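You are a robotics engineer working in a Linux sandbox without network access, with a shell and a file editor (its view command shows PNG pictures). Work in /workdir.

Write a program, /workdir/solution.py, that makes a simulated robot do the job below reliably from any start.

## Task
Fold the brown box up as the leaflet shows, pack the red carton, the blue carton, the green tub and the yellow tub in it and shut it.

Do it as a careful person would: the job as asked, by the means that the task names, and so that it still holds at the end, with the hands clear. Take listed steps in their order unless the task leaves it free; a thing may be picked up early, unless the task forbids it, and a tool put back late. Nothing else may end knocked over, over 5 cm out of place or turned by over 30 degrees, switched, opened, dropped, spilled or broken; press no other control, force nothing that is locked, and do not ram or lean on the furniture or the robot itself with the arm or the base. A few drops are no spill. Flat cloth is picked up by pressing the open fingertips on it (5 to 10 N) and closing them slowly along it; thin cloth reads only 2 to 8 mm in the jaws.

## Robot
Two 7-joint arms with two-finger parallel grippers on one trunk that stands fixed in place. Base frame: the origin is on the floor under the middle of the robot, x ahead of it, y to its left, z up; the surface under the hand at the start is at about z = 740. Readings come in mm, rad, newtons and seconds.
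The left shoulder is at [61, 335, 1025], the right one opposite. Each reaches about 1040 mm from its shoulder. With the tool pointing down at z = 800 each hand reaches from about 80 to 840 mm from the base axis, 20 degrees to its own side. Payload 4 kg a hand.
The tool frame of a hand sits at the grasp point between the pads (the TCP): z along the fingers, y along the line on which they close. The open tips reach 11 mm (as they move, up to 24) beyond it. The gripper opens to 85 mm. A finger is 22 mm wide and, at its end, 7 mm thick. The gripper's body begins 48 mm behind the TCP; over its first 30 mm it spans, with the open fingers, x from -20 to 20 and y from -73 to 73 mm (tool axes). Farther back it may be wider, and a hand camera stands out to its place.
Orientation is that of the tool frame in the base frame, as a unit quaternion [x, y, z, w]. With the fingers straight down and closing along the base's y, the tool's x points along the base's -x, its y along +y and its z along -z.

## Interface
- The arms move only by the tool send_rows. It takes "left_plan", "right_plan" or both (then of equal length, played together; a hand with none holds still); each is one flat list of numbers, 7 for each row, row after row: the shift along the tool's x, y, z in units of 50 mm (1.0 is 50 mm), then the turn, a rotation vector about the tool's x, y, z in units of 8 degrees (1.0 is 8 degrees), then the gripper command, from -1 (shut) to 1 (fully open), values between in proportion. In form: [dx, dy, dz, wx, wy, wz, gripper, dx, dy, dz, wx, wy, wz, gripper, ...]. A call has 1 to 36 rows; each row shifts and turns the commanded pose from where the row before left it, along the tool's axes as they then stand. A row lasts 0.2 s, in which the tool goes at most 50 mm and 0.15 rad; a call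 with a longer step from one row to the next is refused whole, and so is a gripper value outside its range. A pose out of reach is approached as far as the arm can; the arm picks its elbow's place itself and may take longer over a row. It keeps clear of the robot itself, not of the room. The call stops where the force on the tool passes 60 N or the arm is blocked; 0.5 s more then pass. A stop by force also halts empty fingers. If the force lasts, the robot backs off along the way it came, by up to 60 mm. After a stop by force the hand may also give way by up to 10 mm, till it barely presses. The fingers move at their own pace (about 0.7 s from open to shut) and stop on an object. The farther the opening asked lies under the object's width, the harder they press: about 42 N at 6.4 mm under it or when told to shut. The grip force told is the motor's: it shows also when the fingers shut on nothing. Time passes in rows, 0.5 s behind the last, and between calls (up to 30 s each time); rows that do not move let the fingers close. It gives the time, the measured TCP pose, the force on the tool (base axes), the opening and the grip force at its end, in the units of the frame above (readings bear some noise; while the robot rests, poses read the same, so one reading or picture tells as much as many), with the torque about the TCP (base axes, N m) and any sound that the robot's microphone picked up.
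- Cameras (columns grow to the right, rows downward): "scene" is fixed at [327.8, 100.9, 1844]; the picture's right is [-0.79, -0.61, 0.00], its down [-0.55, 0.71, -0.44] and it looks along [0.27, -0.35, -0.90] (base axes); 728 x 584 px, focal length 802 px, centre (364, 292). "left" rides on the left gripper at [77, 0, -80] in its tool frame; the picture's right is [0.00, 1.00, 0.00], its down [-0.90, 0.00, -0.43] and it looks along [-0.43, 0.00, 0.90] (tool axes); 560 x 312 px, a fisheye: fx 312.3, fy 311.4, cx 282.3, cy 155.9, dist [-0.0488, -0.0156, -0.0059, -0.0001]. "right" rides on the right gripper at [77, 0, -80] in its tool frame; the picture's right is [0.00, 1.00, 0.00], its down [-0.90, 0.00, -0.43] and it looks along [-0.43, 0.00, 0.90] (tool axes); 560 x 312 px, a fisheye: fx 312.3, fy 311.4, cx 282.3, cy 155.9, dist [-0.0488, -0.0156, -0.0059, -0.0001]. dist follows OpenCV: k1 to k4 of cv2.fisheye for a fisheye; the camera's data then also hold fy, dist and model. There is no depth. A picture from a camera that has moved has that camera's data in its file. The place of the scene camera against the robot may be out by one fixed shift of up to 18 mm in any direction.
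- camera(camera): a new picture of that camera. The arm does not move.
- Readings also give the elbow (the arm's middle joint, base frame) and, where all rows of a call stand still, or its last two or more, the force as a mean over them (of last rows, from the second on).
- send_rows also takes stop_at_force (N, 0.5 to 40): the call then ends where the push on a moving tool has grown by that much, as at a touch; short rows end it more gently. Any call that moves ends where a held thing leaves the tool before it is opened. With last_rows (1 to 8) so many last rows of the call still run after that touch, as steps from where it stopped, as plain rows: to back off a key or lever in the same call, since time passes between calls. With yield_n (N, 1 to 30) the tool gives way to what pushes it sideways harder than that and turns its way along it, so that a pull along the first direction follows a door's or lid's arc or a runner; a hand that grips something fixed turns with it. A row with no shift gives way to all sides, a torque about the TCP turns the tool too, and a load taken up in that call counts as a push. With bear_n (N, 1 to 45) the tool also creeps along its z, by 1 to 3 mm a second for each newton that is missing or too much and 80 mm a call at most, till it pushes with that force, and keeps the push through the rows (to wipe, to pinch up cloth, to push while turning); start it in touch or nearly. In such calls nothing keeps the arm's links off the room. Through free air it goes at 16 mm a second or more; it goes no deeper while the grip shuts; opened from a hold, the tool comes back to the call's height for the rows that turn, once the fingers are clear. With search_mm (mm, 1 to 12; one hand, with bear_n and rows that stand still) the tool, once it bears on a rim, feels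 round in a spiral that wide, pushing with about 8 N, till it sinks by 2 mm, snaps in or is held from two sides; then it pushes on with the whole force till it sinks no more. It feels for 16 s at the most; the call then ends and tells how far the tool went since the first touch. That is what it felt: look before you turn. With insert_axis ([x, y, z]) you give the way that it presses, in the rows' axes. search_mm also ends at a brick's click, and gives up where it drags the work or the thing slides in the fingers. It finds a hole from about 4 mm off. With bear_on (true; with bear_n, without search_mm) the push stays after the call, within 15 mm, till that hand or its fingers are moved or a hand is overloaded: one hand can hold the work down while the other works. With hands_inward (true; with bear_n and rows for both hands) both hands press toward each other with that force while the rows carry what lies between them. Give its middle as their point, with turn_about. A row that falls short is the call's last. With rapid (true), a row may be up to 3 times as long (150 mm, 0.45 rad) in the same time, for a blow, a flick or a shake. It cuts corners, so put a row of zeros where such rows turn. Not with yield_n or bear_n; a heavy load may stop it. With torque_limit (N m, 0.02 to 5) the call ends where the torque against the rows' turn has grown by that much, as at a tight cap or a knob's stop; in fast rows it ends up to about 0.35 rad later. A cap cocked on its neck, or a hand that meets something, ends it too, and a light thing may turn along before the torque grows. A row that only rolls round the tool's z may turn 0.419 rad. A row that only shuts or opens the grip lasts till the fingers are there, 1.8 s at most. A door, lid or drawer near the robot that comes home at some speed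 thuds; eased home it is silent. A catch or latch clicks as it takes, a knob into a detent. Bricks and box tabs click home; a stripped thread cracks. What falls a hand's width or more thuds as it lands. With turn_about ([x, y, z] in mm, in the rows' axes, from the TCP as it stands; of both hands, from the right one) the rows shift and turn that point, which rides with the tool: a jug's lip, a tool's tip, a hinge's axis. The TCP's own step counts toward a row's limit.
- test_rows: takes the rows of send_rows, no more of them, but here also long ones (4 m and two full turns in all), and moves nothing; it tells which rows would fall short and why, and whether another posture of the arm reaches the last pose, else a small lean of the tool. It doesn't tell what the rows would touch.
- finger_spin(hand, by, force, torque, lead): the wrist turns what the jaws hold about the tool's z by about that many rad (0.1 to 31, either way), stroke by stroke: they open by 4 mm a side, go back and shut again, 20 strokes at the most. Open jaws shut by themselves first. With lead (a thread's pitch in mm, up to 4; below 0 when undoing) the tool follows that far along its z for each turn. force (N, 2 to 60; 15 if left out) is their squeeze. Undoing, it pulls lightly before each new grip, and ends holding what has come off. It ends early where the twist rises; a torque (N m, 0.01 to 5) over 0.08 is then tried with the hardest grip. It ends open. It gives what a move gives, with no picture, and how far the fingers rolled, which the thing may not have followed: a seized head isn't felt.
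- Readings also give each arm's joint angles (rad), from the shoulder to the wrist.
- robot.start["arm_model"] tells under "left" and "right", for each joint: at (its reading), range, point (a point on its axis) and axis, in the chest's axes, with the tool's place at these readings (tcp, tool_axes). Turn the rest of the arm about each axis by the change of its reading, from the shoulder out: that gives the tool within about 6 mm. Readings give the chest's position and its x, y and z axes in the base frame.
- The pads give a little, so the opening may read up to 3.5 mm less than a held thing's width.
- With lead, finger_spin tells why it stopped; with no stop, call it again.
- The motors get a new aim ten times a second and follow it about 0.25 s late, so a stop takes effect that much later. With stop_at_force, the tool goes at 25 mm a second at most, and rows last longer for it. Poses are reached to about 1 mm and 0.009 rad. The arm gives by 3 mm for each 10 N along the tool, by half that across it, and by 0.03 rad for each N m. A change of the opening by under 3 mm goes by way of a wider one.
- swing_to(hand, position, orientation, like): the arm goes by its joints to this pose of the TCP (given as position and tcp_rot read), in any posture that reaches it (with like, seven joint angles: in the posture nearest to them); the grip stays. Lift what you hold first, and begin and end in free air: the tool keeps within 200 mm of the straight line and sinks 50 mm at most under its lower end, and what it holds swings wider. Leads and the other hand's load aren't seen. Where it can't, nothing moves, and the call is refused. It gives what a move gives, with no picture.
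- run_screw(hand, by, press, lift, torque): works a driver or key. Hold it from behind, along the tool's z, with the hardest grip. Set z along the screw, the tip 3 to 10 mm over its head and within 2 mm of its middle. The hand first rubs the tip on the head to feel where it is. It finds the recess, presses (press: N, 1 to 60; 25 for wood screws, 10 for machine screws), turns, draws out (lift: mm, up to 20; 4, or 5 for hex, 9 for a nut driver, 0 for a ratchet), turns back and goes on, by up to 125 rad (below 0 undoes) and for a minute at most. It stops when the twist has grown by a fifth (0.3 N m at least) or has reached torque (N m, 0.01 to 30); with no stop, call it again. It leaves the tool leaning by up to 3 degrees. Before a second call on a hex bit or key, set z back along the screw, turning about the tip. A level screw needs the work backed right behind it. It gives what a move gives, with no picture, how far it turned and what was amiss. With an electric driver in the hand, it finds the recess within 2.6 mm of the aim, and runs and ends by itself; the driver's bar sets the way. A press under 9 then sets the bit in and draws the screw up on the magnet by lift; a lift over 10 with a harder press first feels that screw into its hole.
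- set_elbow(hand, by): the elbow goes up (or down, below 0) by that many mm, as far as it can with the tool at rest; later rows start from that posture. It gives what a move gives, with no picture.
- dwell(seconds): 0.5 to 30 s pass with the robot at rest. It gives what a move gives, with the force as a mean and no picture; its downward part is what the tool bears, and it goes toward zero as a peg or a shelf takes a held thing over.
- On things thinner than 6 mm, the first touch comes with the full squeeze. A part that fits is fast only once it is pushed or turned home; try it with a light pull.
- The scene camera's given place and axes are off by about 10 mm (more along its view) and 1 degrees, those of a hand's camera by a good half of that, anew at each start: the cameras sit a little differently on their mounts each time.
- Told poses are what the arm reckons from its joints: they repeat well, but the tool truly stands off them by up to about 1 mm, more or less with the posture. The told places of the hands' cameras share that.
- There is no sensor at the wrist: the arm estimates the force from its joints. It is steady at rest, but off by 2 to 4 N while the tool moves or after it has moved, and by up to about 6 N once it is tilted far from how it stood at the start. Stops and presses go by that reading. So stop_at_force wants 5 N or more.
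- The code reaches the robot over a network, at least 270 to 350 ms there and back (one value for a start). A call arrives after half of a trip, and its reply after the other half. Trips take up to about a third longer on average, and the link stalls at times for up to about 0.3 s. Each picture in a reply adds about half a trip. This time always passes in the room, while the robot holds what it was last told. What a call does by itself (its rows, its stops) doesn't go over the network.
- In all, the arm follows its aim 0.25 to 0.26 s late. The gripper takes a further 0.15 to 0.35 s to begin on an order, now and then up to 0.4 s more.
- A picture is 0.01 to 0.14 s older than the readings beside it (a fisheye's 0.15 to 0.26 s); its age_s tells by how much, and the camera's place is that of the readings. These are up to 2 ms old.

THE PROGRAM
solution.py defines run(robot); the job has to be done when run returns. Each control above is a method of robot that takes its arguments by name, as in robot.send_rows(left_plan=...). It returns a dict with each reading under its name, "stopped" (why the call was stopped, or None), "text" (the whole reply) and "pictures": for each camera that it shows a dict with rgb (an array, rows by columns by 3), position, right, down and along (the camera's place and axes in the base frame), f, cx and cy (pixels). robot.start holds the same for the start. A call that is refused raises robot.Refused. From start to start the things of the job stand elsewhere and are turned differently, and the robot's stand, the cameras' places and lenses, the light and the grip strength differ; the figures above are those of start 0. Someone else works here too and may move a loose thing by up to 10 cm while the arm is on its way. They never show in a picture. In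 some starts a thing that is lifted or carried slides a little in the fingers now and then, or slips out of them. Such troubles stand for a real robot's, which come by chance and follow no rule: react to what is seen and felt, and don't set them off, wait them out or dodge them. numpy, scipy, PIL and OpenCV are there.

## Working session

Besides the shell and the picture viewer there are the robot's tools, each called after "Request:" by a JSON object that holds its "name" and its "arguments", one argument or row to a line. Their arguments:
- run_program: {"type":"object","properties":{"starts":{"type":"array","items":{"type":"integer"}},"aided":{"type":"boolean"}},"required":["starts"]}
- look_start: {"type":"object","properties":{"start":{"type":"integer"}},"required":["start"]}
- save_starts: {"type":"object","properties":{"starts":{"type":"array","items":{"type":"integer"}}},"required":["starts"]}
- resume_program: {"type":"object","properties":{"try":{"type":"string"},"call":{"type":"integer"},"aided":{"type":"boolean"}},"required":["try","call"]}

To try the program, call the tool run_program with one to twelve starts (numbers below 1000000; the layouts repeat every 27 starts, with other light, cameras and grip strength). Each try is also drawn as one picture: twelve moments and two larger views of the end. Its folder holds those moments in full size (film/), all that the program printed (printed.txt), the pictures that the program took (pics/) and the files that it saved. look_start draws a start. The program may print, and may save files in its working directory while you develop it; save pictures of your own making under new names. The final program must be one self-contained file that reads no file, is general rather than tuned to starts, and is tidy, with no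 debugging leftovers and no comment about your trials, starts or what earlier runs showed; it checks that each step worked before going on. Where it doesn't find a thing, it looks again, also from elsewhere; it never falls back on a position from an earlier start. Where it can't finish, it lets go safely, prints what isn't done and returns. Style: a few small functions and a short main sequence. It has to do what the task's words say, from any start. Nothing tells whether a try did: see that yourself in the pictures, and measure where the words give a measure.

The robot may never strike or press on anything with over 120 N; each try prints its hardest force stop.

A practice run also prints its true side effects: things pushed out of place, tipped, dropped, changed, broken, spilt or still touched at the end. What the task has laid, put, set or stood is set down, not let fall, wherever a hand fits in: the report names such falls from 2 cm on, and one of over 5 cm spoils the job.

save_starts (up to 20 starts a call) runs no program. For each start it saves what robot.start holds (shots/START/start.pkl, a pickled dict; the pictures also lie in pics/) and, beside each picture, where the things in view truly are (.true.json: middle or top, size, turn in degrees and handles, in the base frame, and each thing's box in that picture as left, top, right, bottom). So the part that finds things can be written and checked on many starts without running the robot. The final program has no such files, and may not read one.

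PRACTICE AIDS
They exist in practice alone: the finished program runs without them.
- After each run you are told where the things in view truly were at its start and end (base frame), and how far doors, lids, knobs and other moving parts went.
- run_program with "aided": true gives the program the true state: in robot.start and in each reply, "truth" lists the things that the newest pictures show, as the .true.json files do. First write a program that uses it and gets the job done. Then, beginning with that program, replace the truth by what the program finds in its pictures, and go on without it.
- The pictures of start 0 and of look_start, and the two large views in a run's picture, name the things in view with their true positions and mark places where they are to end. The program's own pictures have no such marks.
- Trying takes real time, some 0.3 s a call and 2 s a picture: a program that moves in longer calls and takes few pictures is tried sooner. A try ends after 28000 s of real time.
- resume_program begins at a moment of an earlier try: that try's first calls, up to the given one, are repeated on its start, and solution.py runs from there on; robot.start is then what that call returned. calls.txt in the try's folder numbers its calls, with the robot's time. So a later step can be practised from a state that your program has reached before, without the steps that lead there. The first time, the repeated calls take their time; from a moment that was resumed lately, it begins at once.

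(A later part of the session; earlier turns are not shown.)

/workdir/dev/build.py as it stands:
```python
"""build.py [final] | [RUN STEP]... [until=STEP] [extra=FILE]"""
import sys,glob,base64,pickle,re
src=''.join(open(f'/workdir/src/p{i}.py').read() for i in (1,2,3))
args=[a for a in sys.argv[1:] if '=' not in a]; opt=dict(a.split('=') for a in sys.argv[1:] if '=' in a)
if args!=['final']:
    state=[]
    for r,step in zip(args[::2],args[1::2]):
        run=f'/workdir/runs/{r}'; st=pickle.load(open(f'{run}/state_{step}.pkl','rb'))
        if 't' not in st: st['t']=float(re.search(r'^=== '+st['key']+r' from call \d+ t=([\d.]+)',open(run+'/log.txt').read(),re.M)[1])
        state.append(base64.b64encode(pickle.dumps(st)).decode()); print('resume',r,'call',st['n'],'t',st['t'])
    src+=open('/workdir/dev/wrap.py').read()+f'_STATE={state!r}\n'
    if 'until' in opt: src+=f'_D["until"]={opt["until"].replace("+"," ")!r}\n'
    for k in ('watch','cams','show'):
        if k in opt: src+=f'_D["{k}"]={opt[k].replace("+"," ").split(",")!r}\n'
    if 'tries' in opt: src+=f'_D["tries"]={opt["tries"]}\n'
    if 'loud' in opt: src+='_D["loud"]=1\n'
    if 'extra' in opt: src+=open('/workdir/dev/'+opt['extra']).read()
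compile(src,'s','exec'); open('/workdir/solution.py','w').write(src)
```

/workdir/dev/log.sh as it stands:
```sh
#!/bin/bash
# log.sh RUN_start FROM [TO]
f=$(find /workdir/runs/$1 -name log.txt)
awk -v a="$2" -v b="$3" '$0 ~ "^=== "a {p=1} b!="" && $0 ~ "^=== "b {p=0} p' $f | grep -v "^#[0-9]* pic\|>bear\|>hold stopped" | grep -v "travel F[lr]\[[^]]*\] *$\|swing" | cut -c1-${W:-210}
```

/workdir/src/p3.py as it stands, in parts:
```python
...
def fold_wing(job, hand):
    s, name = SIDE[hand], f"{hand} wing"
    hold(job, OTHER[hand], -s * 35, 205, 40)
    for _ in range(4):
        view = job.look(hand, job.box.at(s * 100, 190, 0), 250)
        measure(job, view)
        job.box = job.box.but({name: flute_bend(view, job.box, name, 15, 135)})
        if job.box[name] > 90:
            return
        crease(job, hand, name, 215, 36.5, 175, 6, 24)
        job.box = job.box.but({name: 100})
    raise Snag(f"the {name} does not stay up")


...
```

View /workdir/v/a.png

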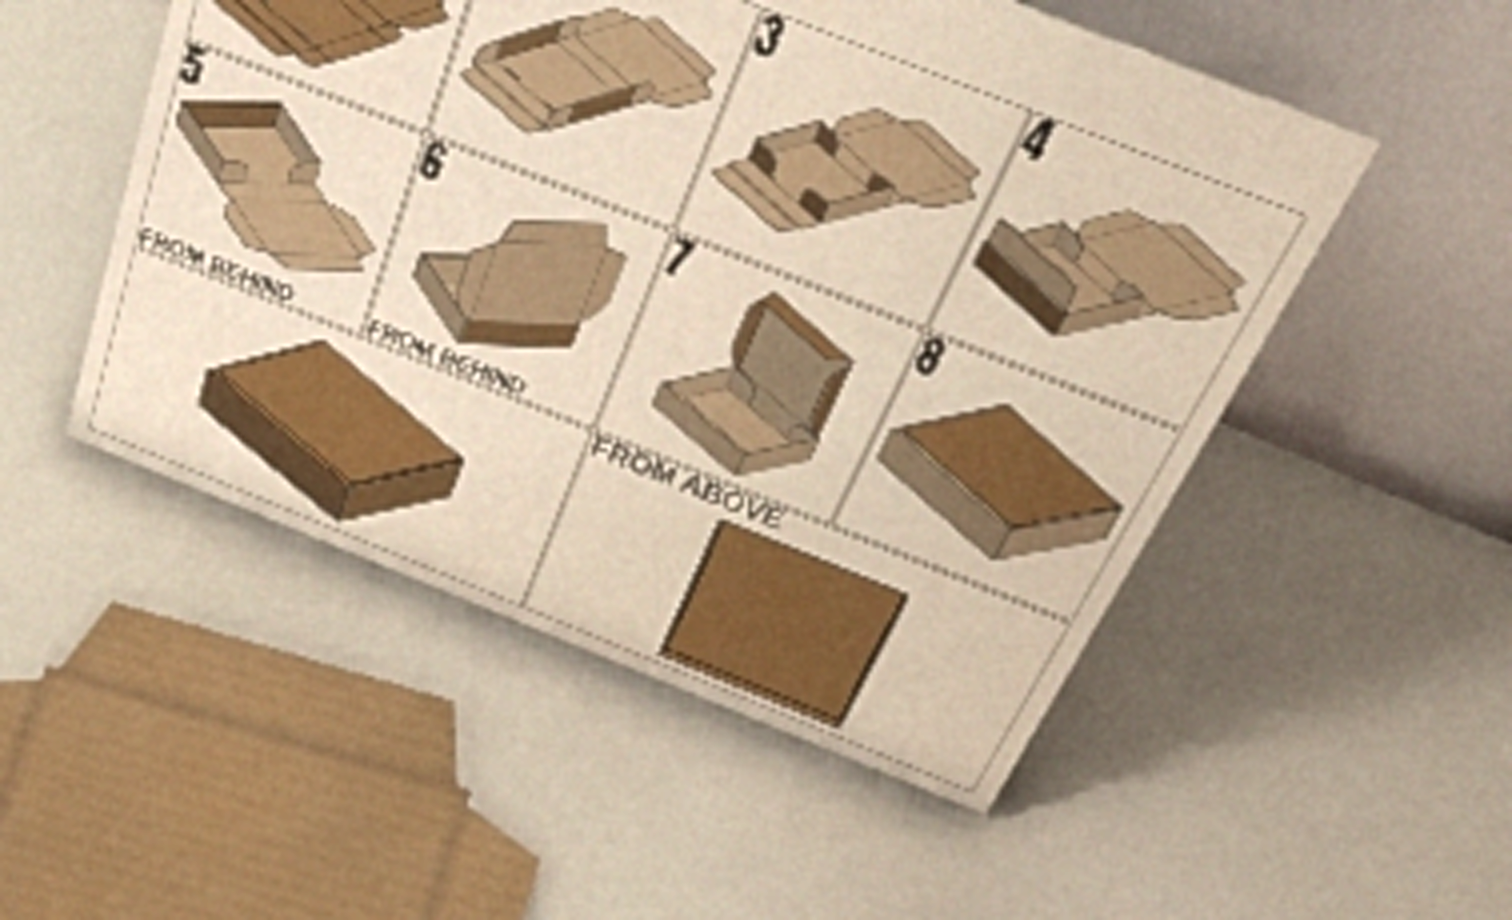

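```bash
cd /workdir; cat dev/wrap.py; W=260 sh dev/log.sh 070_start58 "fold_wing right" "pack red"
```

```text
# ================= development wrapper
import sys as _sys, pickle as _pk, base64 as _b64, time as _time
np.set_printoptions(precision=1, suppress=True, linewidth=200)
_D = {"n": 0, "T": {}, "skip": None, "job": None}
_NAMES = {"front wall": "front", "wall top": "top", "inner wall": "inner", "back wall": "back", "lid flap": "flap", "left lid wing": "left wing", "right lid wing": "right wing"}
import builtins as _bi
def print(*a):
    t = " ".join(map(str, a))
    with open("log.txt", "a") as f: f.write(t + "\n")
    if t[:1] not in "# =": _bi.print(t[:150])
_eb0 = flute_bend
def flute_bend(v, b, n, *a):
    r = _eb0(v, b, n, *a); print("   flute", n, r, _D["T"].get(n, {}).get("now")); return r
def _sh(n): return "".join(w[0] for w in n.split()) if " " in n else n
def _where():
    f, st = _sys._getframe(2), []
    while f:
        if f.f_globals is globals() and not f.f_code.co_name.startswith(("_", "<")) and f.f_code.co_name not in ("call", "move", "run", "attempt", "fold_pack_and_shut"): st.append(f.f_code.co_name)
        f = f.f_back
    return ">".join(st[::-1])
_call0 = Arms.call
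def _call(self, control, **a):
    r = _call0(self, control, **a); _D["n"] += 1
    if control == "camera":
        _D["T"] = {_NAMES.get(t["name"].replace("brown box ", ""), t["name"].replace("brown box ", "")): t for t in r.get("truth") or []}
        print(f"#{_D['n']} pic {a['camera']} {_where()}")
        return r
    extra = " ".join(l for l in r["text"].split("\n") if not l.startswith(("time_s", "left_", "right_", "chest", "truth", "right joints", "left joints")))
    extra = __import__("re").sub(r"stops so far: \d+(, the hardest at \d+ N)?", "", extra).replace("the force on the tool changed by as much as was asked; the commanded pose now lies on the row's line, as far along as the tool got", "touch")[:200]
    msg = ""
    for h in SIDE:
        F = self.force(h)
        if np.linalg.norm(F) > 6: msg += f" F{h[0]}{np.round(F).astype(int)}"
        if h + "_plan" in a and self.aim[h].position is not None and "bear_n" not in a and "stop_at_force" not in a and len(a[h + "_plan"]) < 252:
            e = self.here(h).position - self.aim[h].position
            if np.linalg.norm(e) > 3: msg += f" e{h[0]}{np.round(e).astype(int)}"
    if extra.strip() or msg or control == "swing_to" or _D.get("loud"):
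        print(f"#{_D['n']} t={r['time_s']} {_where()}{msg} {extra}" + (f" {r[a['hand'] + '_joint angles']}" if control == "swing_to" else ""))
    for h in SIDE:
        q = np.array(r[h + "_joint angles"])
        if (h + "_plan" in a) and (abs(q[6]) > 2.75 or q[5] < 0 or abs(q[4]) > 2.2 or (h == "left" and ("lower_lid" in _where() or "tuck_flap" in _where()))): print(f"#{_D['n']} joints {h} {_where()} {np.round(q, 2).tolist()}")
    if _where().split(">")[-1] in _D.get("watch", ()):
        for cam in _D.get("cams", ("scene",)):
            t = self.robot.camera(camera=cam); _D["n"] += 1
            T = {_NAMES.get(x["name"].replace("brown box ", ""), x["name"].replace("brown box ", "")): x for x in t.get("truth") or []}
            print(f"   watch#{_D['n']}", *(f"{_sh(n)}={T[n]['now']:.0f}" for n in _D.get("show", ("back", "lid", "flap", "left wing", "right wing")) if n in T), [T["brown box"][k] for k in ("centre", "yaw", "tilt")] if "brown box" in T else "")
    return r
Arms.call = _call
def _report(job, tag=""):
    T, b = _D["T"], job.box
    if b is None: return
    msg = f"   {tag} box {b['x']:.1f},{b['y']:.1f},{b['yaw']:.1f}"
    if "brown box" in T:
        t = T["brown box"]; msg += f" err {b['x'] - t['centre'][0]:.1f},{b['y'] - t['centre'][1]:.1f},{wrap(b['yaw'] - t['yaw']):.1f}" + (f" TILT {t['tilt']}" if t["tilt"] else "")
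    for n in PANELS:
        tr = T.get(n, {}).get("now")
        if abs(b[n]) > 1 or abs(tr or 0) > 1.5: msg += f" {_sh(n)}={b[n]:.0f}" + ("" if tr is None else f"/{tr:.0f}")
    print(msg)
_fit0 = fit_box
def fit_box(*a, **k):
    box, share = _fit0(*a, **k); _report(type("J", (), {"box": box}), f"fit {share:.2f}")
    for c in k.get("cameras", ()): print("   mount", np.round(c.mount, 2).tolist(), np.round(c.tint, 2).tolist())
    return box, share
_spot0 = spot_item
def spot_item(view, name, *a):
    it = _spot0(view, name, *a); t = _D["T"].get(name)
    if it and "note_items" not in _where(): print(f"   {name} {it.centre[:2]} yaw {it.yaw:.0f} miss {it.miss:.1f}" + (f" err {it.centre[:2] - t['centre'][:2]} {(it.yaw - t['yaw'] + 90) % 180 - 90:.0f} tilt {t['tilt']}" if t else ""))
    return it
_att0 = attempt
def attempt(job, step, *arguments, **k):
    key = " ".join((step.__name__,) + arguments)
    if _D["skip"]:
        if key != _D["skip"]: return
        _D["skip"] = None
    if key == _D.get("until"): raise SystemExit
    st = {k: v for k, v in vars(job).items() if k not in ("arms", "cameras", "box", "items")}
    st.update(box=job.box and dict(job.box.state), items={k: tuple(v) for k, v in job.items.items()}, cameras={h: vars(c) for h, c in job.cameras.items()}, widths={h: job.arms.aim[h].width for h in SIDE}, key=key, n=_D["n"], t=job.arms.reading["time_s"])
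    _pk.dump(st, open(f"state_{key.replace(' ', '_')}.pkl", "wb"))
    print(f"=== {key} from call {_D['n']} t={job.arms.reading['time_s']} cpu={_time.process_time():.0f}")
    return _att0(job, step, *arguments, tries=_D.get("tries", 2))
_sb0 = stand_back
def stand_back(job):
    if not _D["skip"]: _sb0(job)
_Job0 = Job
def Job(robot):
    job = _Job0(robot)
    if _STATE:
        sts = [_pk.loads(_b64.b64decode(s)) for s in _STATE]
        st = min(sts, key=lambda s: abs(s.get("t", 0) - robot.start["time_s"])); st.pop("t", 0); _D["skip"], _D["n"] = st.pop("key"), st.pop("n")
        for h, c in st.pop("cameras").items(): vars(job.cameras[h]).update(c)
        for h, w in st.pop("widths").items(): job.arms.aim[h] = job.arms.here(h)._replace(width=w)
        b = st.pop("box"); job.box = b and Box(**b); job.items = {k: Item(*v) for k, v in st.pop("items").items()}; vars(job).update(st)
    _D["job"] = job
    return job
_run0 = run
def run(robot):
    try: _run0(robot)
    except SystemExit: pass
    print("end t=", _D["job"].arms.reading["time_s"], "calls", _D["n"])
=== fold_wing right from call 154 t=405.9 cpu=5
#163 t=423.4 fold_wing>hold  stopped in row 7 (left hand): touch
   fit 0.99 box 518.3,-172.3,-88.5 err -1.7,-3.3,0.5 front=90 top=90 inner=90/87 ls=90/91 lfe=84 lbe=78/85 rs=90/91 rfe=84 rbe=84/87
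   flute right wing 0 0.1
#169 t=434.8 fold_wing>crease Fl[-3  1 31] 
#170 t=442.9 fold_wing>crease Fl[-2  1 30] 
#171 t=451.0 fold_wing>crease Fl[-2  2 32] 
#172 t=455.0 fold_wing>crease Fl[-2  1 32] 
   fit 0.76 box 518.6,-171.8,-88.5 err -1.4,-2.8,0.5 front=90 top=90 inner=90/87 ls=90/91 lfe=84 lbe=78/85 rs=90/91 rfe=84 rbe=84/87 rw=100/3
   flute right wing 0 2.6
#176 t=460.3 fold_wing>crease Fl[-4  1 31] 
#177 t=468.4 fold_wing>crease Fl[-2  1 33] Fr[  4 -10  -2] 
#178 t=476.4 fold_wing>crease Fl[-2  2 33] Fr[3 2 7] 
#179 t=480.4 fold_wing>crease Fl[-2  2 32] 
   fit 0.99 box 518.5,-171.8,-88.4 err -1.5,-2.8,0.6 front=90 top=90 inner=90/87 ls=90/90 lfe=84 lbe=78/85 rs=90/90 rfe=84 rbe=84/87 rw=100/101
   flute right wing 102 100.8
=== fold_flap from call 181 t=481.8 cpu=5
   fit 0.96 box 518.9,-171.5,-88.6 err -1.1,-2.5,0.4 front=90 top=90 inner=90/87 flap=-2/0 ls=90/90 lfe=84 lbe=78/85 rs=90/90 rfe=84 rbe=84/87 rw=102/101
#185 t=489.7 fold_flap>crease Fl[-2  1 33] 
#186 t=497.8 fold_flap>crease Fl[-6  0 31] Fr[12  2  0] 
#187 t=502.9 fold_flap>crease Fl[-7  1 31] 
   fit 0.96 box 514.5,-166.4,-90.4 err -1.5,-2.4,-0.4 front=90 top=90 inner=90/87 flap=48/46 ls=90/90 lfe=84 lbe=78/85 rs=90/90 rfe=84 rbe=84/87 rw=102/101
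=== fold_wing left from call 189 t=504.6 cpu=5
#190 t=507.4 fold_wing>hold>let_go>lift_off el[ -4   4 -34] 
#195 t=518.6 fold_wing>hold  stopped in row 7 (right hand): touch
   fit 0.97 box 519.0,-162.4,-90.3 err 1.0,0.6,-0.3 front=90 top=90 inner=90 flap=48/46 ls=90/90 lfe=84/90 lbe=78/85 rs=90/90 rfe=84 rbe=84/87 rw=102/101
   flute left wing 0 0.5
#201 t=529.3 fold_wing>crease Fr[-1  1 38] 
#202 t=537.4 fold_wing>crease Fl[-2 13  0] Fr[-2  0 39] 
#203 t=545.4 fold_wing>crease Fl[-3  2 10] Fr[-2 -1 39] 
#204 t=549.6 fold_wing>crease Fr[-3 -2 40] 
   fit 0.99 box 520.5,-160.9,-91.2 err 0.5,1.1,-0.2 front=90 top=90 inner=90 flap=48/46 ls=90/90 lfe=84/90 lbe=78/85 lw=100/101 rs=90/90 rfe=84 rbe=84/87 rw=102/101
   flute left wing 99 100.7
=== raise_back from call 206 t=551.8 cpu=5
#207 t=554.6 raise_back>hold>let_go>lift_off er[ -6  -1 -34] 
#212 t=564.2 raise_back>hold  stopped in row 6 (left hand): touch
   fit 0.99 box 519.0,-165.4,-90.5 err -2.0,-2.4,0.5 front=90/89 top=90/92 inner=90/87 flap=48 ls=90/90 lfe=84/90 lbe=78/85 lw=99 rs=90/90 rfe=84/90 rbe=84/87 rw=102
#218 t=579.7 raise_back Fl[-4  1 30] er[0 0 4] 
#219 t=587.8 raise_back Fl[-4  0 31] Fr[ 4  5 -1] 
#219 joints right raise_back [-0.36, 0.41, -0.7, 2.3, -0.38, -0.4, -1.22]
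#220 t=593.0 raise_back Fl[-3 -1 30] er[ 0  1 -5] 
#221 t=595.2 raise_back>let_go>lift_off el[ -4   5 -23] 
   fit 1.00 box 519.2,-164.2,-90.6 err -0.8,-2.2,0.4 front=90 top=90/92 inner=90 back=23/26 lid=18/16 flap=52/52 ls=90/90 lfe=84 lbe=78/85 lw=99/101 rs=90/90 rfe=84 rbe=84/87 rw=102/101
```

```bash
cd /workdir; cp -r src dev/src_v1; sed -i 's/crease(job, hand, name, 215, 36.5, 175, 6, 24)/crease(job, hand, name, 215, 36.5, 175, 6, 4)/' src/p3.py; python3 dev/build.py 070_start58 fold_wing_left until=pack+red+carton tries=4
```

```text
resume 070_start58 call 189 t 504.6
```

Request:
{"name": "resume_program", "arguments": {
  "try": "070_start58",
  "call": 189,
  "aided": true
}}

```text
start 58: the program ran to its end; ended at 612 s after 41 calls; force stops 0; side effects: none; picture: runs/072_start58/film.png
truly, at the start (base frame, mm): brown box middle [624.0, -369.0, 741.0], turned -89.0 degrees; red carton middle [818.0, -115.0, 756.0], turned -120.0 degrees; brown box inside top [626.0, -369.0, 743.0], turned -89.0 degrees; blue carton middle [599.0, -7.0, 756.0], turned 117.0 degrees; green tub middle [629.0, -615.0, 756.0], turned -4.0 degrees; yellow tub middle [436.0, -528.0, 756.0], turned 18.0 degrees; brown box right front ear middle [519.0, -490.0, 741.0], turned to -0.0 degrees (shut 90.0, open 0.0); brown box right side middle [626.0, -489.0, 741.0], turned to 0.0 degrees (shut 90.0, open 0.0); brown box front wall middle [520.0, -371.0, 741.0], turned to -0.0 degrees (shut 90.0, open 0.0); brown box wall top middle [494.0, -371.0, 741.0], turned to -0.0 degrees (shut 90.0, open 0.0); brown box inner wall middle [469.0, -372.0, 741.0], turned to 0.0 degrees (shut 90.0, open 0.0); brown box left front ear middle [516.0, -252.0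, 741.0], turned to -0.0 degrees (shut 90.0, open 0.0); brown box right back ear middle [730.0, -487.0, 741.0], turned to 0.0 degrees (shut 90.0, open 0.0); brown box left side middle [623.0, -250.0, 741.0], turned to 0.0 degrees (shut 90.0, open 0.0); brown box back wall middle [728.0, -368.0, 741.0], turned to -0.0 degrees (shut 90.0, open 0.0); brown box right lid wing middle [832.0, -476.0, 741.0], turned to 0.0 degrees (shut 90.0, open 0.0)
truly, at the end (base frame, mm): brown box middle [520.0, -162.0, 741.0], turned -91.0 degrees; red carton middle [509.0, -619.0, 756.0], turned -122.0 degrees; brown box inside top [522.0, -162.0, 743.0], turned -91.0 degrees; blue carton middle [572.0, -721.0, 756.0], turned 53.0 degrees; green tub middle [629.0, -615.0, 756.0], turned -4.0 degrees; yellow tub middle [436.0, -528.0, 756.0], turned 18.0 degrees; brown box lid flap middle [755.0, -167.0, 881.0], turned to 52.1 degrees (shut 90.0, open 0.0); brown box left lid wing middle [692.0, -75.0, 827.0], turned to 94.6 degrees (shut 90.0, open 0.0); brown box lid middle [699.0, -166.0, 812.0], turned to 16.4 degrees (shut 90.0, open 0.0); brown box right lid wing middle [688.0, -254.0, 827.0], turned to 100.7 degrees (shut 90.0, open 0.0); brown box left side middle [522.0, -66.0, 764.0], turned to 90.4 degrees (shut 90.0, open 0.0); brown box left back ear middle [601.0, -93.0, 764.0], turned to 85.2 degrees (shut 90.0, open 0.0); brown box right back ear middle [598.0, -235.0, 764.0], turned to 86.9 degrees (shut 90.0, open 0.0); brown box back wall middle [622.0, -164.0, 751.0], turned to 25.5 degrees (shut 90.0, open 0.0); brown box wall top middle [441.0, -161.0, 786.0], turned to 91.7 degrees (shut 90.0, open 0.0); brown box right side middle [518.0, -259.0, 764.0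], turned to 90.5 degrees (shut 90.0, open 0.0)
truly, parts that move: brown box right front ear turns from 90 (shut) to 0 (open) degrees: -0 at the start, -78.9 to 155 on the way, 89.6 at the end; brown box right side turns from 90 (shut) to 0 (open) degrees: 0 at the start, 0 to 161.4 on the way, 90.5 at the end; brown box front wall turns from 90 (shut) to 0 (open) degrees: -0 at the start, -0 to 90.6 on the way, 89.4 at the end; brown box wall top turns from 90 (shut) to 0 (open) degrees: -0 at the start, -0 to 98.3 on the way, 91.7 at the end; brown box inner wall turns from 90 (shut) to 0 (open) degrees: 0 at the start, 0 to 109.1 on the way, 87.4 at the end; brown box left front ear turns from 90 (shut) to 0 (open) degrees: -0 at the start, -78.8 to 154.5 on the way, 89.6 at the end; brown box right back ear turns from 90 (shut) to 0 (open) degrees: 0 at the start, -78.9 to 155.9 on the way, 86.9 at the end; brown box left side turns from 90 (shut) to 0 (open) degrees: 0 at the start, 0 to 161.2 on the way, 90.4 at the end
end t= 611.7 calls 230
```

```bash
cd /workdir; grep -n "flute\|^===" runs/072_start58/log.txt; grep -n -A12 "^def fold_wing" src/p3.py
```

```text
1:=== fold_wing left from call 189 t=504.9 cpu=1
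9:   flute left wing 0 0.5
17:   flute left wing 87 89.7
25:   flute left wing 93 94.6
26:=== raise_back from call 211 t=561.1 cpu=1
426:def fold_wing(job, hand):
427-    s, name = SIDE[hand], f"{hand} wing"
428-    hold(job, OTHER[hand], -s * 35, 205, 40)
429-    for _ in range(4):
430-        view = job.look(hand, job.box.at(s * 100, 190, 0), 250)
431-        measure(job, view)
432-        job.box = job.box.but({name: flute_bend(view, job.box, name, 15, 135)})
433-        if job.box[name] > 90:
434-            return
435-        crease(job, hand, name, 215, 36.5, 175, 6, 4)
436-        job.box = job.box.but({name: 100})
437-    raise Snag(f"the {name} does not stay up")
438-
```

```bash
cd /workdir; sed -i 's/crease(job, hand, name, 215, 36.5, 175, 6, 4)/crease(job, hand, name, 215, 36.5, 175, 6, 11)/; s/job.box = job.box.but({name: 100})/job.box = job.box.but({name: 95})/' src/p3.py; python3 dev/build.py 070_start58 fold_wing_right tries=4
```

```text
resume 070_start58 call 154 t 405.9
```

Request:
{"name": "resume_program", "arguments": {
  "try": "070_start58",
  "call": 154,
  "aided": true
}}

```text
start 58: the program ran to its end; ended at 790 s after 150 calls; force stops 0; side effects: none; picture: runs/073_start58/film.png
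truly, at the start (base frame, mm): brown box middle [624.0, -369.0, 741.0], turned -89.0 degrees; red carton middle [818.0, -115.0, 756.0], turned -120.0 degrees; brown box inside top [626.0, -369.0, 743.0], turned -89.0 degrees; blue carton middle [599.0, -7.0, 756.0], turned 117.0 degrees; green tub middle [629.0, -615.0, 756.0], turned -4.0 degrees; yellow tub middle [436.0, -528.0, 756.0], turned 18.0 degrees; brown box right front ear middle [519.0, -490.0, 741.0], turned to -0.0 degrees (shut 90.0, open 0.0); brown box right side middle [626.0, -489.0, 741.0], turned to 0.0 degrees (shut 90.0, open 0.0); brown box front wall middle [520.0, -371.0, 741.0], turned to -0.0 degrees (shut 90.0, open 0.0); brown box wall top middle [494.0, -371.0, 741.0], turned to -0.0 degrees (shut 90.0, open 0.0); brown box inner wall middle [469.0, -372.0, 741.0], turned to 0.0 degrees (shut 90.0, open 0.0); brown box left front ear middle [516.0, -252.0, 741.0], turned to -0.0 degrees (shut 90.0, open 0.0); brown box right back ear middle [730.0, -487.0, 741.0], turned to 0.0 degrees (shut 90.0, open 0.0); brown box left side middle [623.0, -250.0, 741.0], turned to 0.0 degrees (shut 90.0, open 0.0); brown box back wall middle [728.0, -368.0, 741.0], turned to -0.0 degrees (shut 90.0, open 0.0); brown box right lid wing middle [832.0, -476.0, 741.0], turned to 0.0 degrees (shut 90.0, open 0.0)
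truly, at the end (base frame, mm): brown box middle [514.0, -161.0, 741.0], turned -91.0 degrees; red carton middle [547.0, -121.0, 759.0], turned -91.0 degrees; brown box inside top [516.0, -161.0, 743.0], turned -91.0 degrees; brown box right side middle [513.0, -257.0, 764.0], turned to 90.4 degrees (shut 90.0, open 0.0); brown box right lid wing middle [518.0, -251.0, 768.0], turned to 94.3 degrees (shut 90.0, open 0.0); ball knob middle [715.0, 292.0, 754.0], turned -90.0 degrees; pivot pin middle [707.0, 362.0, 749.0], turned -90.0 degrees; brown box right back ear middle [592.0, -232.0, 764.0], turned to 89.4 degrees (shut 90.0, open 0.0); brown box left side middle [516.0, -64.0, 764.0], turned to 90.3 degrees (shut 90.0, open 0.0); brown box left lid wing middle [520.0, -70.0, 768.0], turned to 93.8 degrees (shut 90.0, open 0.0); brown box lid middle [522.0, -161.0, 786.0], turned to 93.3 degrees (shut 90.0, open 0.0); brown box wall top middle [436.0, -160.0, 786.0], turned to 91.6 degrees (shut 90.0, open 0.0); brown box lid flap middle [444.0, -160.0, 767.0], turned to 86.2 degrees (shut 90.0, open 0.0); brown box inner wall middle [440.0, -160.0, 764.0], turned to 87.5 degrees (shut 90.0, open 0.0); brown box front wall middle [433.0, -160.0, 764.0], turned to 89.4 degrees (shut 90.0, open 0.0); brown box left back ear middle [594.0, -91.0, 764.0], turned to 89.4 degrees (shut 90.0, open 0.0)
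truly, parts that move: brown box right front ear turns from 90 (shut) to 0 (open) degrees: -0 at the start, -78.9 to 155 on the way, 89.6 at the end; brown box right side turns from 90 (shut) to 0 (open) degrees: 0 at the start, 0 to 161.4 on the way, 90.4 at the end; brown box front wall turns from 90 (shut) to 0 (open) degrees: -0 at the start, -0 to 90.6 on the way, 89.4 at the end; brown box wall top turns from 90 (shut) to 0 (open) degrees: -0 at the start, -0 to 98.3 on the way, 91.6 at the end; brown box inner wall turns from 90 (shut) to 0 (open) degrees: 0 at the start, 0 to 109.1 on the way, 87.5 at the end; brown box left front ear turns from 90 (shut) to 0 (open) degrees: -0 at the start, -78.8 to 154.5 on the way, 89.6 at the end; brown box right back ear turns from 90 (shut) to 0 (open) degrees: 0 at the start, -78.9 to 155.9 on the way, 89.4 at the end; brown box left side turns from 90 (shut) to 0 (open) degrees: 0 at the start, 0 to 161.2 on the way, 90.3 at the end
The box is folded, packed and shut.
end t= 789.9 calls 304
```

```bash
cd /workdir; grep "flute" runs/073_start58/log.txt; sh dev/log.sh 073_start58 shut | grep -v joints | cut -c1-150; echo; sh dev/log.sh 070_start58 shut | grep -v joints | cut -c1-150; grep -h "flute .* wing" runs/070_*/log.txt | awk '$4>50{print $4-$5}' | sort -n | tr '\n' ' '
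```

```text
   flute right wing 0 0.1
   flute right wing 0 23.5
   flute right wing 96 94.7
   flute left wing 0 0.4
   flute left wing 96 94.3
=== shut from call 277 t=706.3 cpu=3
   fit 1.00 box 518.1,-163.8,-90.4 err -0.9,-1.8,0.6 front=90 top=90/92 inner=90 back=26/27 lid=15/15 flap=52/52 ls=90/90 lfe=84 lbe=78/85 lw=96/94 rs
#288 t=759.1 shut>tuck_flap Fr[-1  1  8] 
#289 t=761.2 shut>tuck_flap Fr[6 3 8] er[8 0 6] 
   fit 1.00 box 513.9,-161.8,-90.2 err -0.1,-0.8,0.8 front=90 top=90/92 inner=90 back=85/87 lid=93/89 flap=52/89 ls=90/90 lfe=84 lbe=78/89 lw=96/94 rs
   fit 0.99 box 513.3,-162.9,-90.4 err -0.7,-1.9,0.6 front=90/89 top=90/92 inner=90/88 back=85/87 lid=99/93 flap=88/86 ls=90 lfe=84 lbe=78 lw=96 rs=90
The box is folded, packed and shut.
end t= 789.9 calls 304

=== shut from call 277 t=711.2 cpu=7
   fit 1.00 box 519.6,-164.0,-90.6 err -0.4,-2.0,0.4 front=90 top=90/92 inner=90 back=23/26 lid=18/16 flap=52/52 ls=90/90 lfe=84 lbe=78/85 lw=99/101 r
#288 t=765.7 shut>tuck_flap Fr[0 0 9] 
#289 t=768.1 shut>tuck_flap Fr[ 6  5 10] er[ 7 -1  6] 
   fit 0.98 box 514.3,-162.1,-90.4 err -0.7,-1.1,0.6 front=90 top=90/92 inner=90 back=83/87 lid=94/89 flap=52/89 ls=90/90 lfe=84 lbe=78/89 lw=99/100 r
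   fit 0.98 box 513.7,-163.0,-90.2 err -1.3,-2.0,0.8 front=90/89 top=90/92 inner=90/87 back=83/87 lid=95/94 flap=88/86 ls=90 lfe=84 lbe=78 lw=99 rs=90
The box is folded, packed and shut.
end t= 796.7 calls 304
-2 -2 -1.9 -1.9 -1.9 -1.9 -1.9 -1.9 -1.8 -1.8 -1.8 -1.8 -1.7 -1.7 -1.7 -1.7 -1.6 1 1.1 1.1 1.2 1.2 1.2 1.3 
```

```bash
cd /workdir; for r in runs/06[25]_start* runs/070_start*; do echo -n "$(basename $r): "; awk '/^=== /{k=$2"_"$3} /fit /{if(k~/fold_(side|wing|flap|ears)|raise_front|lock_front/)c[k]++} END{for(k in c) if((k~/side|wing|flap|raise/&&c[k]>2)||(k~/ears/&&c[k]>3)||(k~/lock/&&c[k]>2)) printf "%s=%d ",k,c[k]; print ""}' $r/log.txt; done | grep "="
```

```text
062_start1: fold_ears_right=6 
062_start3: fold_ears_right=5 
062_start6: fold_wing_right=3 
062_start8: raise_front_from=3 
062_start9: fold_wing_left=4 raise_front_from=3 
065_start12: fold_wing_right=3 fold_wing_left=3 raise_front_from=3 
065_start16: raise_front_from=3 
065_start17: fold_ears_left=4 
065_start19: raise_front_from=3 
070_start111: raise_front_from=3 
070_start53: raise_front_from=3 
070_start58: fold_wing_right=3 
```

```bash
cd /workdir; python3 dev/build.py final; diff dev/final_v1.py solution.py; cp solution.py dev/final_v2.py; python3 -c "import solution"
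```

```text
1145,1146c1145,1146
<         crease(job, hand, name, 215, 36.5, 175, 6, 24)
<         job.box = job.box.but({name: 100})
---
>         crease(job, hand, name, 215, 36.5, 175, 6, 11)
>         job.box = job.box.but({name: 95})
```

Request:
{"name": "run_program", "arguments": {
  "starts": [217,219,221,223,225,227,229,231,233,235,237,239],
  "aided": false
}}

```text
start 217: the program ran to its end; ended at 881 s after 342 calls; force stops 0; side effects: none; picture: runs/074_start217/film.png
truly, at the start (base frame, mm): brown box middle [641.0, -179.0, 741.0], turned 122.0 degrees; red carton middle [507.0, 16.0, 756.0], turned 166.0 degrees; brown box inside top [640.0, -180.0, 743.0], turned 122.0 degrees; blue carton middle [426.0, -79.0, 756.0], turned 149.0 degrees; green tub middle [395.0, -467.0, 756.0], turned -100.0 degrees; yellow tub middle [584.0, -537.0, 756.0], turned -159.0 degrees; brown box left lid wing middle [524.0, -380.0, 741.0], turned to 0.0 degrees (shut 90.0, open 0.0); brown box left back ear middle [616.0, -335.0, 741.0], turned to 0.0 degrees (shut 90.0, open 0.0); brown box lid flap middle [388.0, -336.0, 741.0], turned to 0.0 degrees (shut 90.0, open 0.0); brown box lid middle [469.0, -286.0, 741.0], turned to 0.0 degrees (shut 90.0, open 0.0); brown box right back ear middle [491.0, -132.0, 741.0], turned to 0.0 degrees (shut 90.0, open 0.0); brown box right lid wing middle [409.0, -195.0, 741.0], turned to 0.0 degrees (shut 90.0, open 0.0); brown box back wall middle [553.0, -234.0, 741.0], turned to -0.0 degrees (shut 90.0, open 0.0); brown box right side middle [579.0, -78.0, 741.0], turned to 0.0 degrees (shut 90.0, open 0.0); brown box left side middle [704.0, -280.0, 741.0], turned to 0.0 degrees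 (shut 90.0, open 0.0); brown box right front ear middle [670.0, -22.0, 741.0], turned to -0.0 degrees (shut 90.0, open 0.0)
truly, at the end (base frame, mm): brown box middle [460.0, -153.0, 741.0], turned -91.0 degrees; brown box inside top [461.0, -153.0, 743.0], turned -91.0 degrees; brown box right side middle [457.0, -249.0, 764.0], turned to 90.3 degrees (shut 90.0, open 0.0); brown box right lid wing middle [462.0, -243.0, 768.0], turned to 95.2 degrees (shut 90.0, open 0.0); brown box right back ear middle [536.0, -225.0, 764.0], turned to 89.4 degrees (shut 90.0, open 0.0); brown box left side middle [462.0, -56.0, 764.0], turned to 90.5 degrees (shut 90.0, open 0.0); brown box left lid wing middle [466.0, -62.0, 768.0], turned to 94.5 degrees (shut 90.0, open 0.0); brown box left back ear middle [540.0, -84.0, 764.0], turned to 89.4 degrees (shut 90.0, open 0.0); brown box lid middle [467.0, -153.0, 785.0], turned to 94.0 degrees (shut 90.0, open 0.0); brown box wall top middle [381.0, -151.0, 786.0], turned to 91.0 degrees (shut 90.0, open 0.0); brown box back wall middle [542.0, -155.0, 764.0], turned to 87.3 degrees (shut 90.0, open 0.0); brown box lid flap middle [389.0, -151.0, 765.0], turned to 85.6 degrees (shut 90.0, open 0.0); brown box inner wall middle [385.0, -151.0, 764.0], turned to 88.1 degrees (shut 90.0, open 0.0); brown box front wall middle [378.0, -151.0, 764.0], turned to 89.4 degrees (shut 90.0, open 0.0)
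truly, parts that move: brown box left lid wing turns from 90 (shut) to 0 (open) degrees: 0 at the start, 0 to 94.9 on the way, 94.5 at the end; brown box left back ear turns from 90 (shut) to 0 (open) degrees: 0 at the start, -78.9 to 157.5 on the way, 89.4 at the end; brown box lid flap turns from 90 (shut) to 0 (open) degrees: 0 at the start, 0 to 112 on the way, 85.6 at the end; brown box lid turns from 90 (shut) to 0 (open) degrees: 0 at the start, -0.4 to 94 on the way, 94 at the end; brown box right back ear turns from 90 (shut) to 0 (open) degrees: 0 at the start, -78.9 to 152.2 on the way, 89.4 at the end; brown box right lid wing turns from 90 (shut) to 0 (open) degrees: 0 at the start, 0 to 95.7 on the way, 95.2 at the end; brown box back wall turns from 90 (shut) to 0 (open) degrees: -0 at the start, -0.2 to 90.6 on the way, 87.3 at the end; brown box right side turns from 90 (shut) to 0 (open) degrees: 0 at the start, -0.1 to 161.7 on the way, 90.3 at the end
put_aside red carton: the red carton is not square in the fingers
The box is folded, packed and shut.

start 219: the program ran to its end; ended at 755 s after 295 calls; force stops 0; side effects: none; picture: runs/074_start219/film.png
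truly, at the start (base frame, mm): brown box middle [531.0, -311.0, 741.0], turned -115.0 degrees; red carton middle [552.0, -57.0, 756.0], turned 37.0 degrees; brown box inside top [533.0, -312.0, 743.0], turned -115.0 degrees; blue carton middle [692.0, -69.0, 756.0], turned -82.0 degrees; green tub middle [445.0, -524.0, 756.0], turned -168.0 degrees; yellow tub middle [545.0, -625.0, 756.0], turned -179.0 degrees; brown box right side middle [482.0, -420.0, 741.0], turned to 0.0 degrees (shut 90.0, open 0.0); brown box right front ear middle [384.0, -375.0, 741.0], turned to -0.0 degrees (shut 90.0, open 0.0); brown box right back ear middle [576.0, -463.0, 741.0], turned to 0.0 degrees (shut 90.0, open 0.0); brown box left front ear middle [483.0, -159.0, 741.0], turned to -0.0 degrees (shut 90.0, open 0.0); brown box inner wall middle [389.0, -247.0, 741.0], turned to 0.0 degrees (shut 90.0, open 0.0); brown box wall top middle [413.0, -257.0, 741.0], turned to -0.0 degrees (shut 90.0, open 0.0); brown box front wall middle [436.0, -268.0, 741.0], turned to -0.0 degrees (shut 90.0, open 0.0); brown box right lid wing middle [673.0, -496.0, 741.0], turned to 0.0 degrees (shut 90.0, open 0.0); brown box left side middle [580.0, -203.0, 741.0], turned to 0.0 degrees (shut 90.0, open 0.0); brown box back wall middle [626.0, -355.0, 741.0], turned to -0.0 degrees (shut 90.0, open 0.0)
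truly, at the end (base frame, mm): brown box middle [457.0, -153.0, 741.0], turned -92.0 degrees; brown box inside top [458.0, -153.0, 743.0], turned -92.0 degrees; yellow tub middle [428.0, -194.0, 759.0], turned -135.0 degrees; ball knob middle [665.0, 342.0, 754.0], turned -90.0 degrees; brown box right side middle [453.0, -249.0, 764.0], turned to 90.3 degrees (shut 90.0, open 0.0); brown box right lid wing middle [458.0, -244.0, 768.0], turned to 94.6 degrees (shut 90.0, open 0.0); brown box right back ear middle [533.0, -227.0, 764.0], turned to 89.4 degrees (shut 90.0, open 0.0); brown box left side middle [460.0, -57.0, 764.0], turned to 90.5 degrees (shut 90.0, open 0.0); brown box left lid wing middle [464.0, -62.0, 768.0], turned to 94.1 degrees (shut 90.0, open 0.0); brown box left back ear middle [538.0, -85.0, 764.0], turned to 89.4 degrees (shut 90.0, open 0.0); brown box lid middle [464.0, -153.0, 785.0], turned to 93.7 degrees (shut 90.0, open 0.0); brown box wall top middle [378.0, -150.0, 787.0], turned to 90.2 degrees (shut 90.0, open 0.0); brown box back wall middle [539.0, -156.0, 764.0], turned to 87.3 degrees (shut 90.0, open 0.0); brown box lid flap middle [386.0, -150.0, 766.0], turned to 85.9 degrees (shut 90.0, open 0.0); brown box inner wall middle [382.0, -150.0, 764.0], turned to 88.9 degrees (shut 90.0, open 0.0); brown box front wall middle [375.0, -150.0, 764.0], turned to 89.3 degrees (shut 90.0, open 0.0)
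truly, parts that move: brown box right side turns from 90 (shut) to 0 (open) degrees: 0 at the start, -0.4 to 161.7 on the way, 90.3 at the end; brown box right front ear turns from 90 (shut) to 0 (open) degrees: -0 at the start, -78.9 to 152.2 on the way, 89.6 at the end; brown box right back ear turns from 90 (shut) to 0 (open) degrees: 0 at the start, -78.9 to 153.5 on the way, 89.4 at the end; brown box left front ear turns from 90 (shut) to 0 (open) degrees: -0 at the start, -78.9 to 152 on the way, 89.6 at the end; brown box inner wall turns from 90 (shut) to 0 (open) degrees: 0 at the start, 0 to 108.9 on the way, 88.9 at the end; brown box wall top turns from 90 (shut) to 0 (open) degrees: -0 at the start, -0 to 98.1 on the way, 90.2 at the end; brown box front wall turns from 90 (shut) to 0 (open) degrees: -0 at the start, -0 to 90.6 on the way, 89.3 at the end; brown box right lid wing turns from 90 (shut) to 0 (open) degrees: 0 at the start, 0 to 95.1 on the way, 94.6 at the end
The box is folded, packed and shut.

start 221: the program ran to its end; ended at 826 s after 324 calls; force stops 0; side effects: none; picture: runs/074_start221/film.png
truly, at the start (base frame, mm): brown box middle [584.0, -283.0, 741.0], turned -79.0 degrees; red carton middle [661.0, 37.0, 756.0], turned -55.0 degrees; brown box inside top [586.0, -283.0, 743.0], turned -79.0 degrees; blue carton middle [540.0, -77.0, 756.0], turned 123.0 degrees; green tub middle [457.0, -498.0, 756.0], turned 5.0 degrees; yellow tub middle [546.0, -562.0, 756.0], turned 176.0 degrees; brown box right front ear middle [503.0, -421.0, 741.0], turned to -0.0 degrees (shut 90.0, open 0.0); brown box inner wall middle [432.0, -314.0, 741.0], turned to 0.0 degrees (shut 90.0, open 0.0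); brown box right side middle [608.0, -400.0, 741.0], turned to 0.0 degrees (shut 90.0, open 0.0); brown box wall top middle [457.0, -309.0, 741.0], turned to -0.0 degrees (shut 90.0, open 0.0); brown box front wall middle [482.0, -303.0, 741.0], turned to -0.0 degrees (shut 90.0, open 0.0); brown box left front ear middle [456.0, -187.0, 741.0], turned to -0.0 degrees (shut 90.0, open 0.0); brown box left side middle [561.0, -166.0, 741.0], turned to 0.0 degrees (shut 90.0, open 0.0); brown box right back ear middle [709.0, -379.0, 741.0], turned to 0.0 degrees (shut 90.0, open 0.0); brown box left back ear middle [662.0, -146.0, 741.0], turned to 0.0 degrees (shut 90.0, open 0.0); brown box back wall middle [686.0, -263.0, 741.0], turned to -0.0 degrees (shut 90.0, open 0.0)
truly, at the end (base frame, mm): brown box middle [508.0, -153.0, 741.0], turned -91.0 degrees; brown box inside top [510.0, -153.0, 743.0], turned -91.0 degrees; blue carton middle [538.0, -193.0, 759.0], turned -91.0 degrees; brown box right side middle [506.0, -249.0, 764.0], turned to 90.5 degrees (shut 90.0, open 0.0); brown box right lid wing middle [511.0, -244.0, 767.0], turned to 94.8 degrees (shut 90.0, open 0.0); brown box right back ear middle [585.0, -225.0, 764.0], turned to 89.4 degrees (shut 90.0, open 0.0); brown box left side middle [510.0, -56.0, 764.0], turned to 89.9 degrees (shut 90.0, open 0.0); brown box left lid wing middle [515.0, -62.0, 767.0], turned to 94.3 degrees (shut 90.0, open 0.0); brown box lid middle [515.0, -153.0, 785.0], turned to 94.1 degrees (shut 90.0, open 0.0); brown box wall top middle [430.0, -151.0, 786.0], turned to 90.8 degrees (shut 90.0, open 0.0); brown box left back ear middle [588.0, -83.0, 764.0], turned to 89.4 degrees (shut 90.0, open 0.0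); brown box lid flap middle [438.0, -151.0, 765.0], turned to 85.5 degrees (shut 90.0, open 0.0); brown box inner wall middle [433.0, -151.0, 764.0], turned to 88.3 degrees (shut 90.0, open 0.0); brown box front wall middle [426.0, -151.0, 764.0], turned to 89.3 degrees (shut 90.0, open 0.0); brown box back wall middle [591.0, -155.0, 764.0], turned to 87.3 degrees (shut 90.0, open 0.0)
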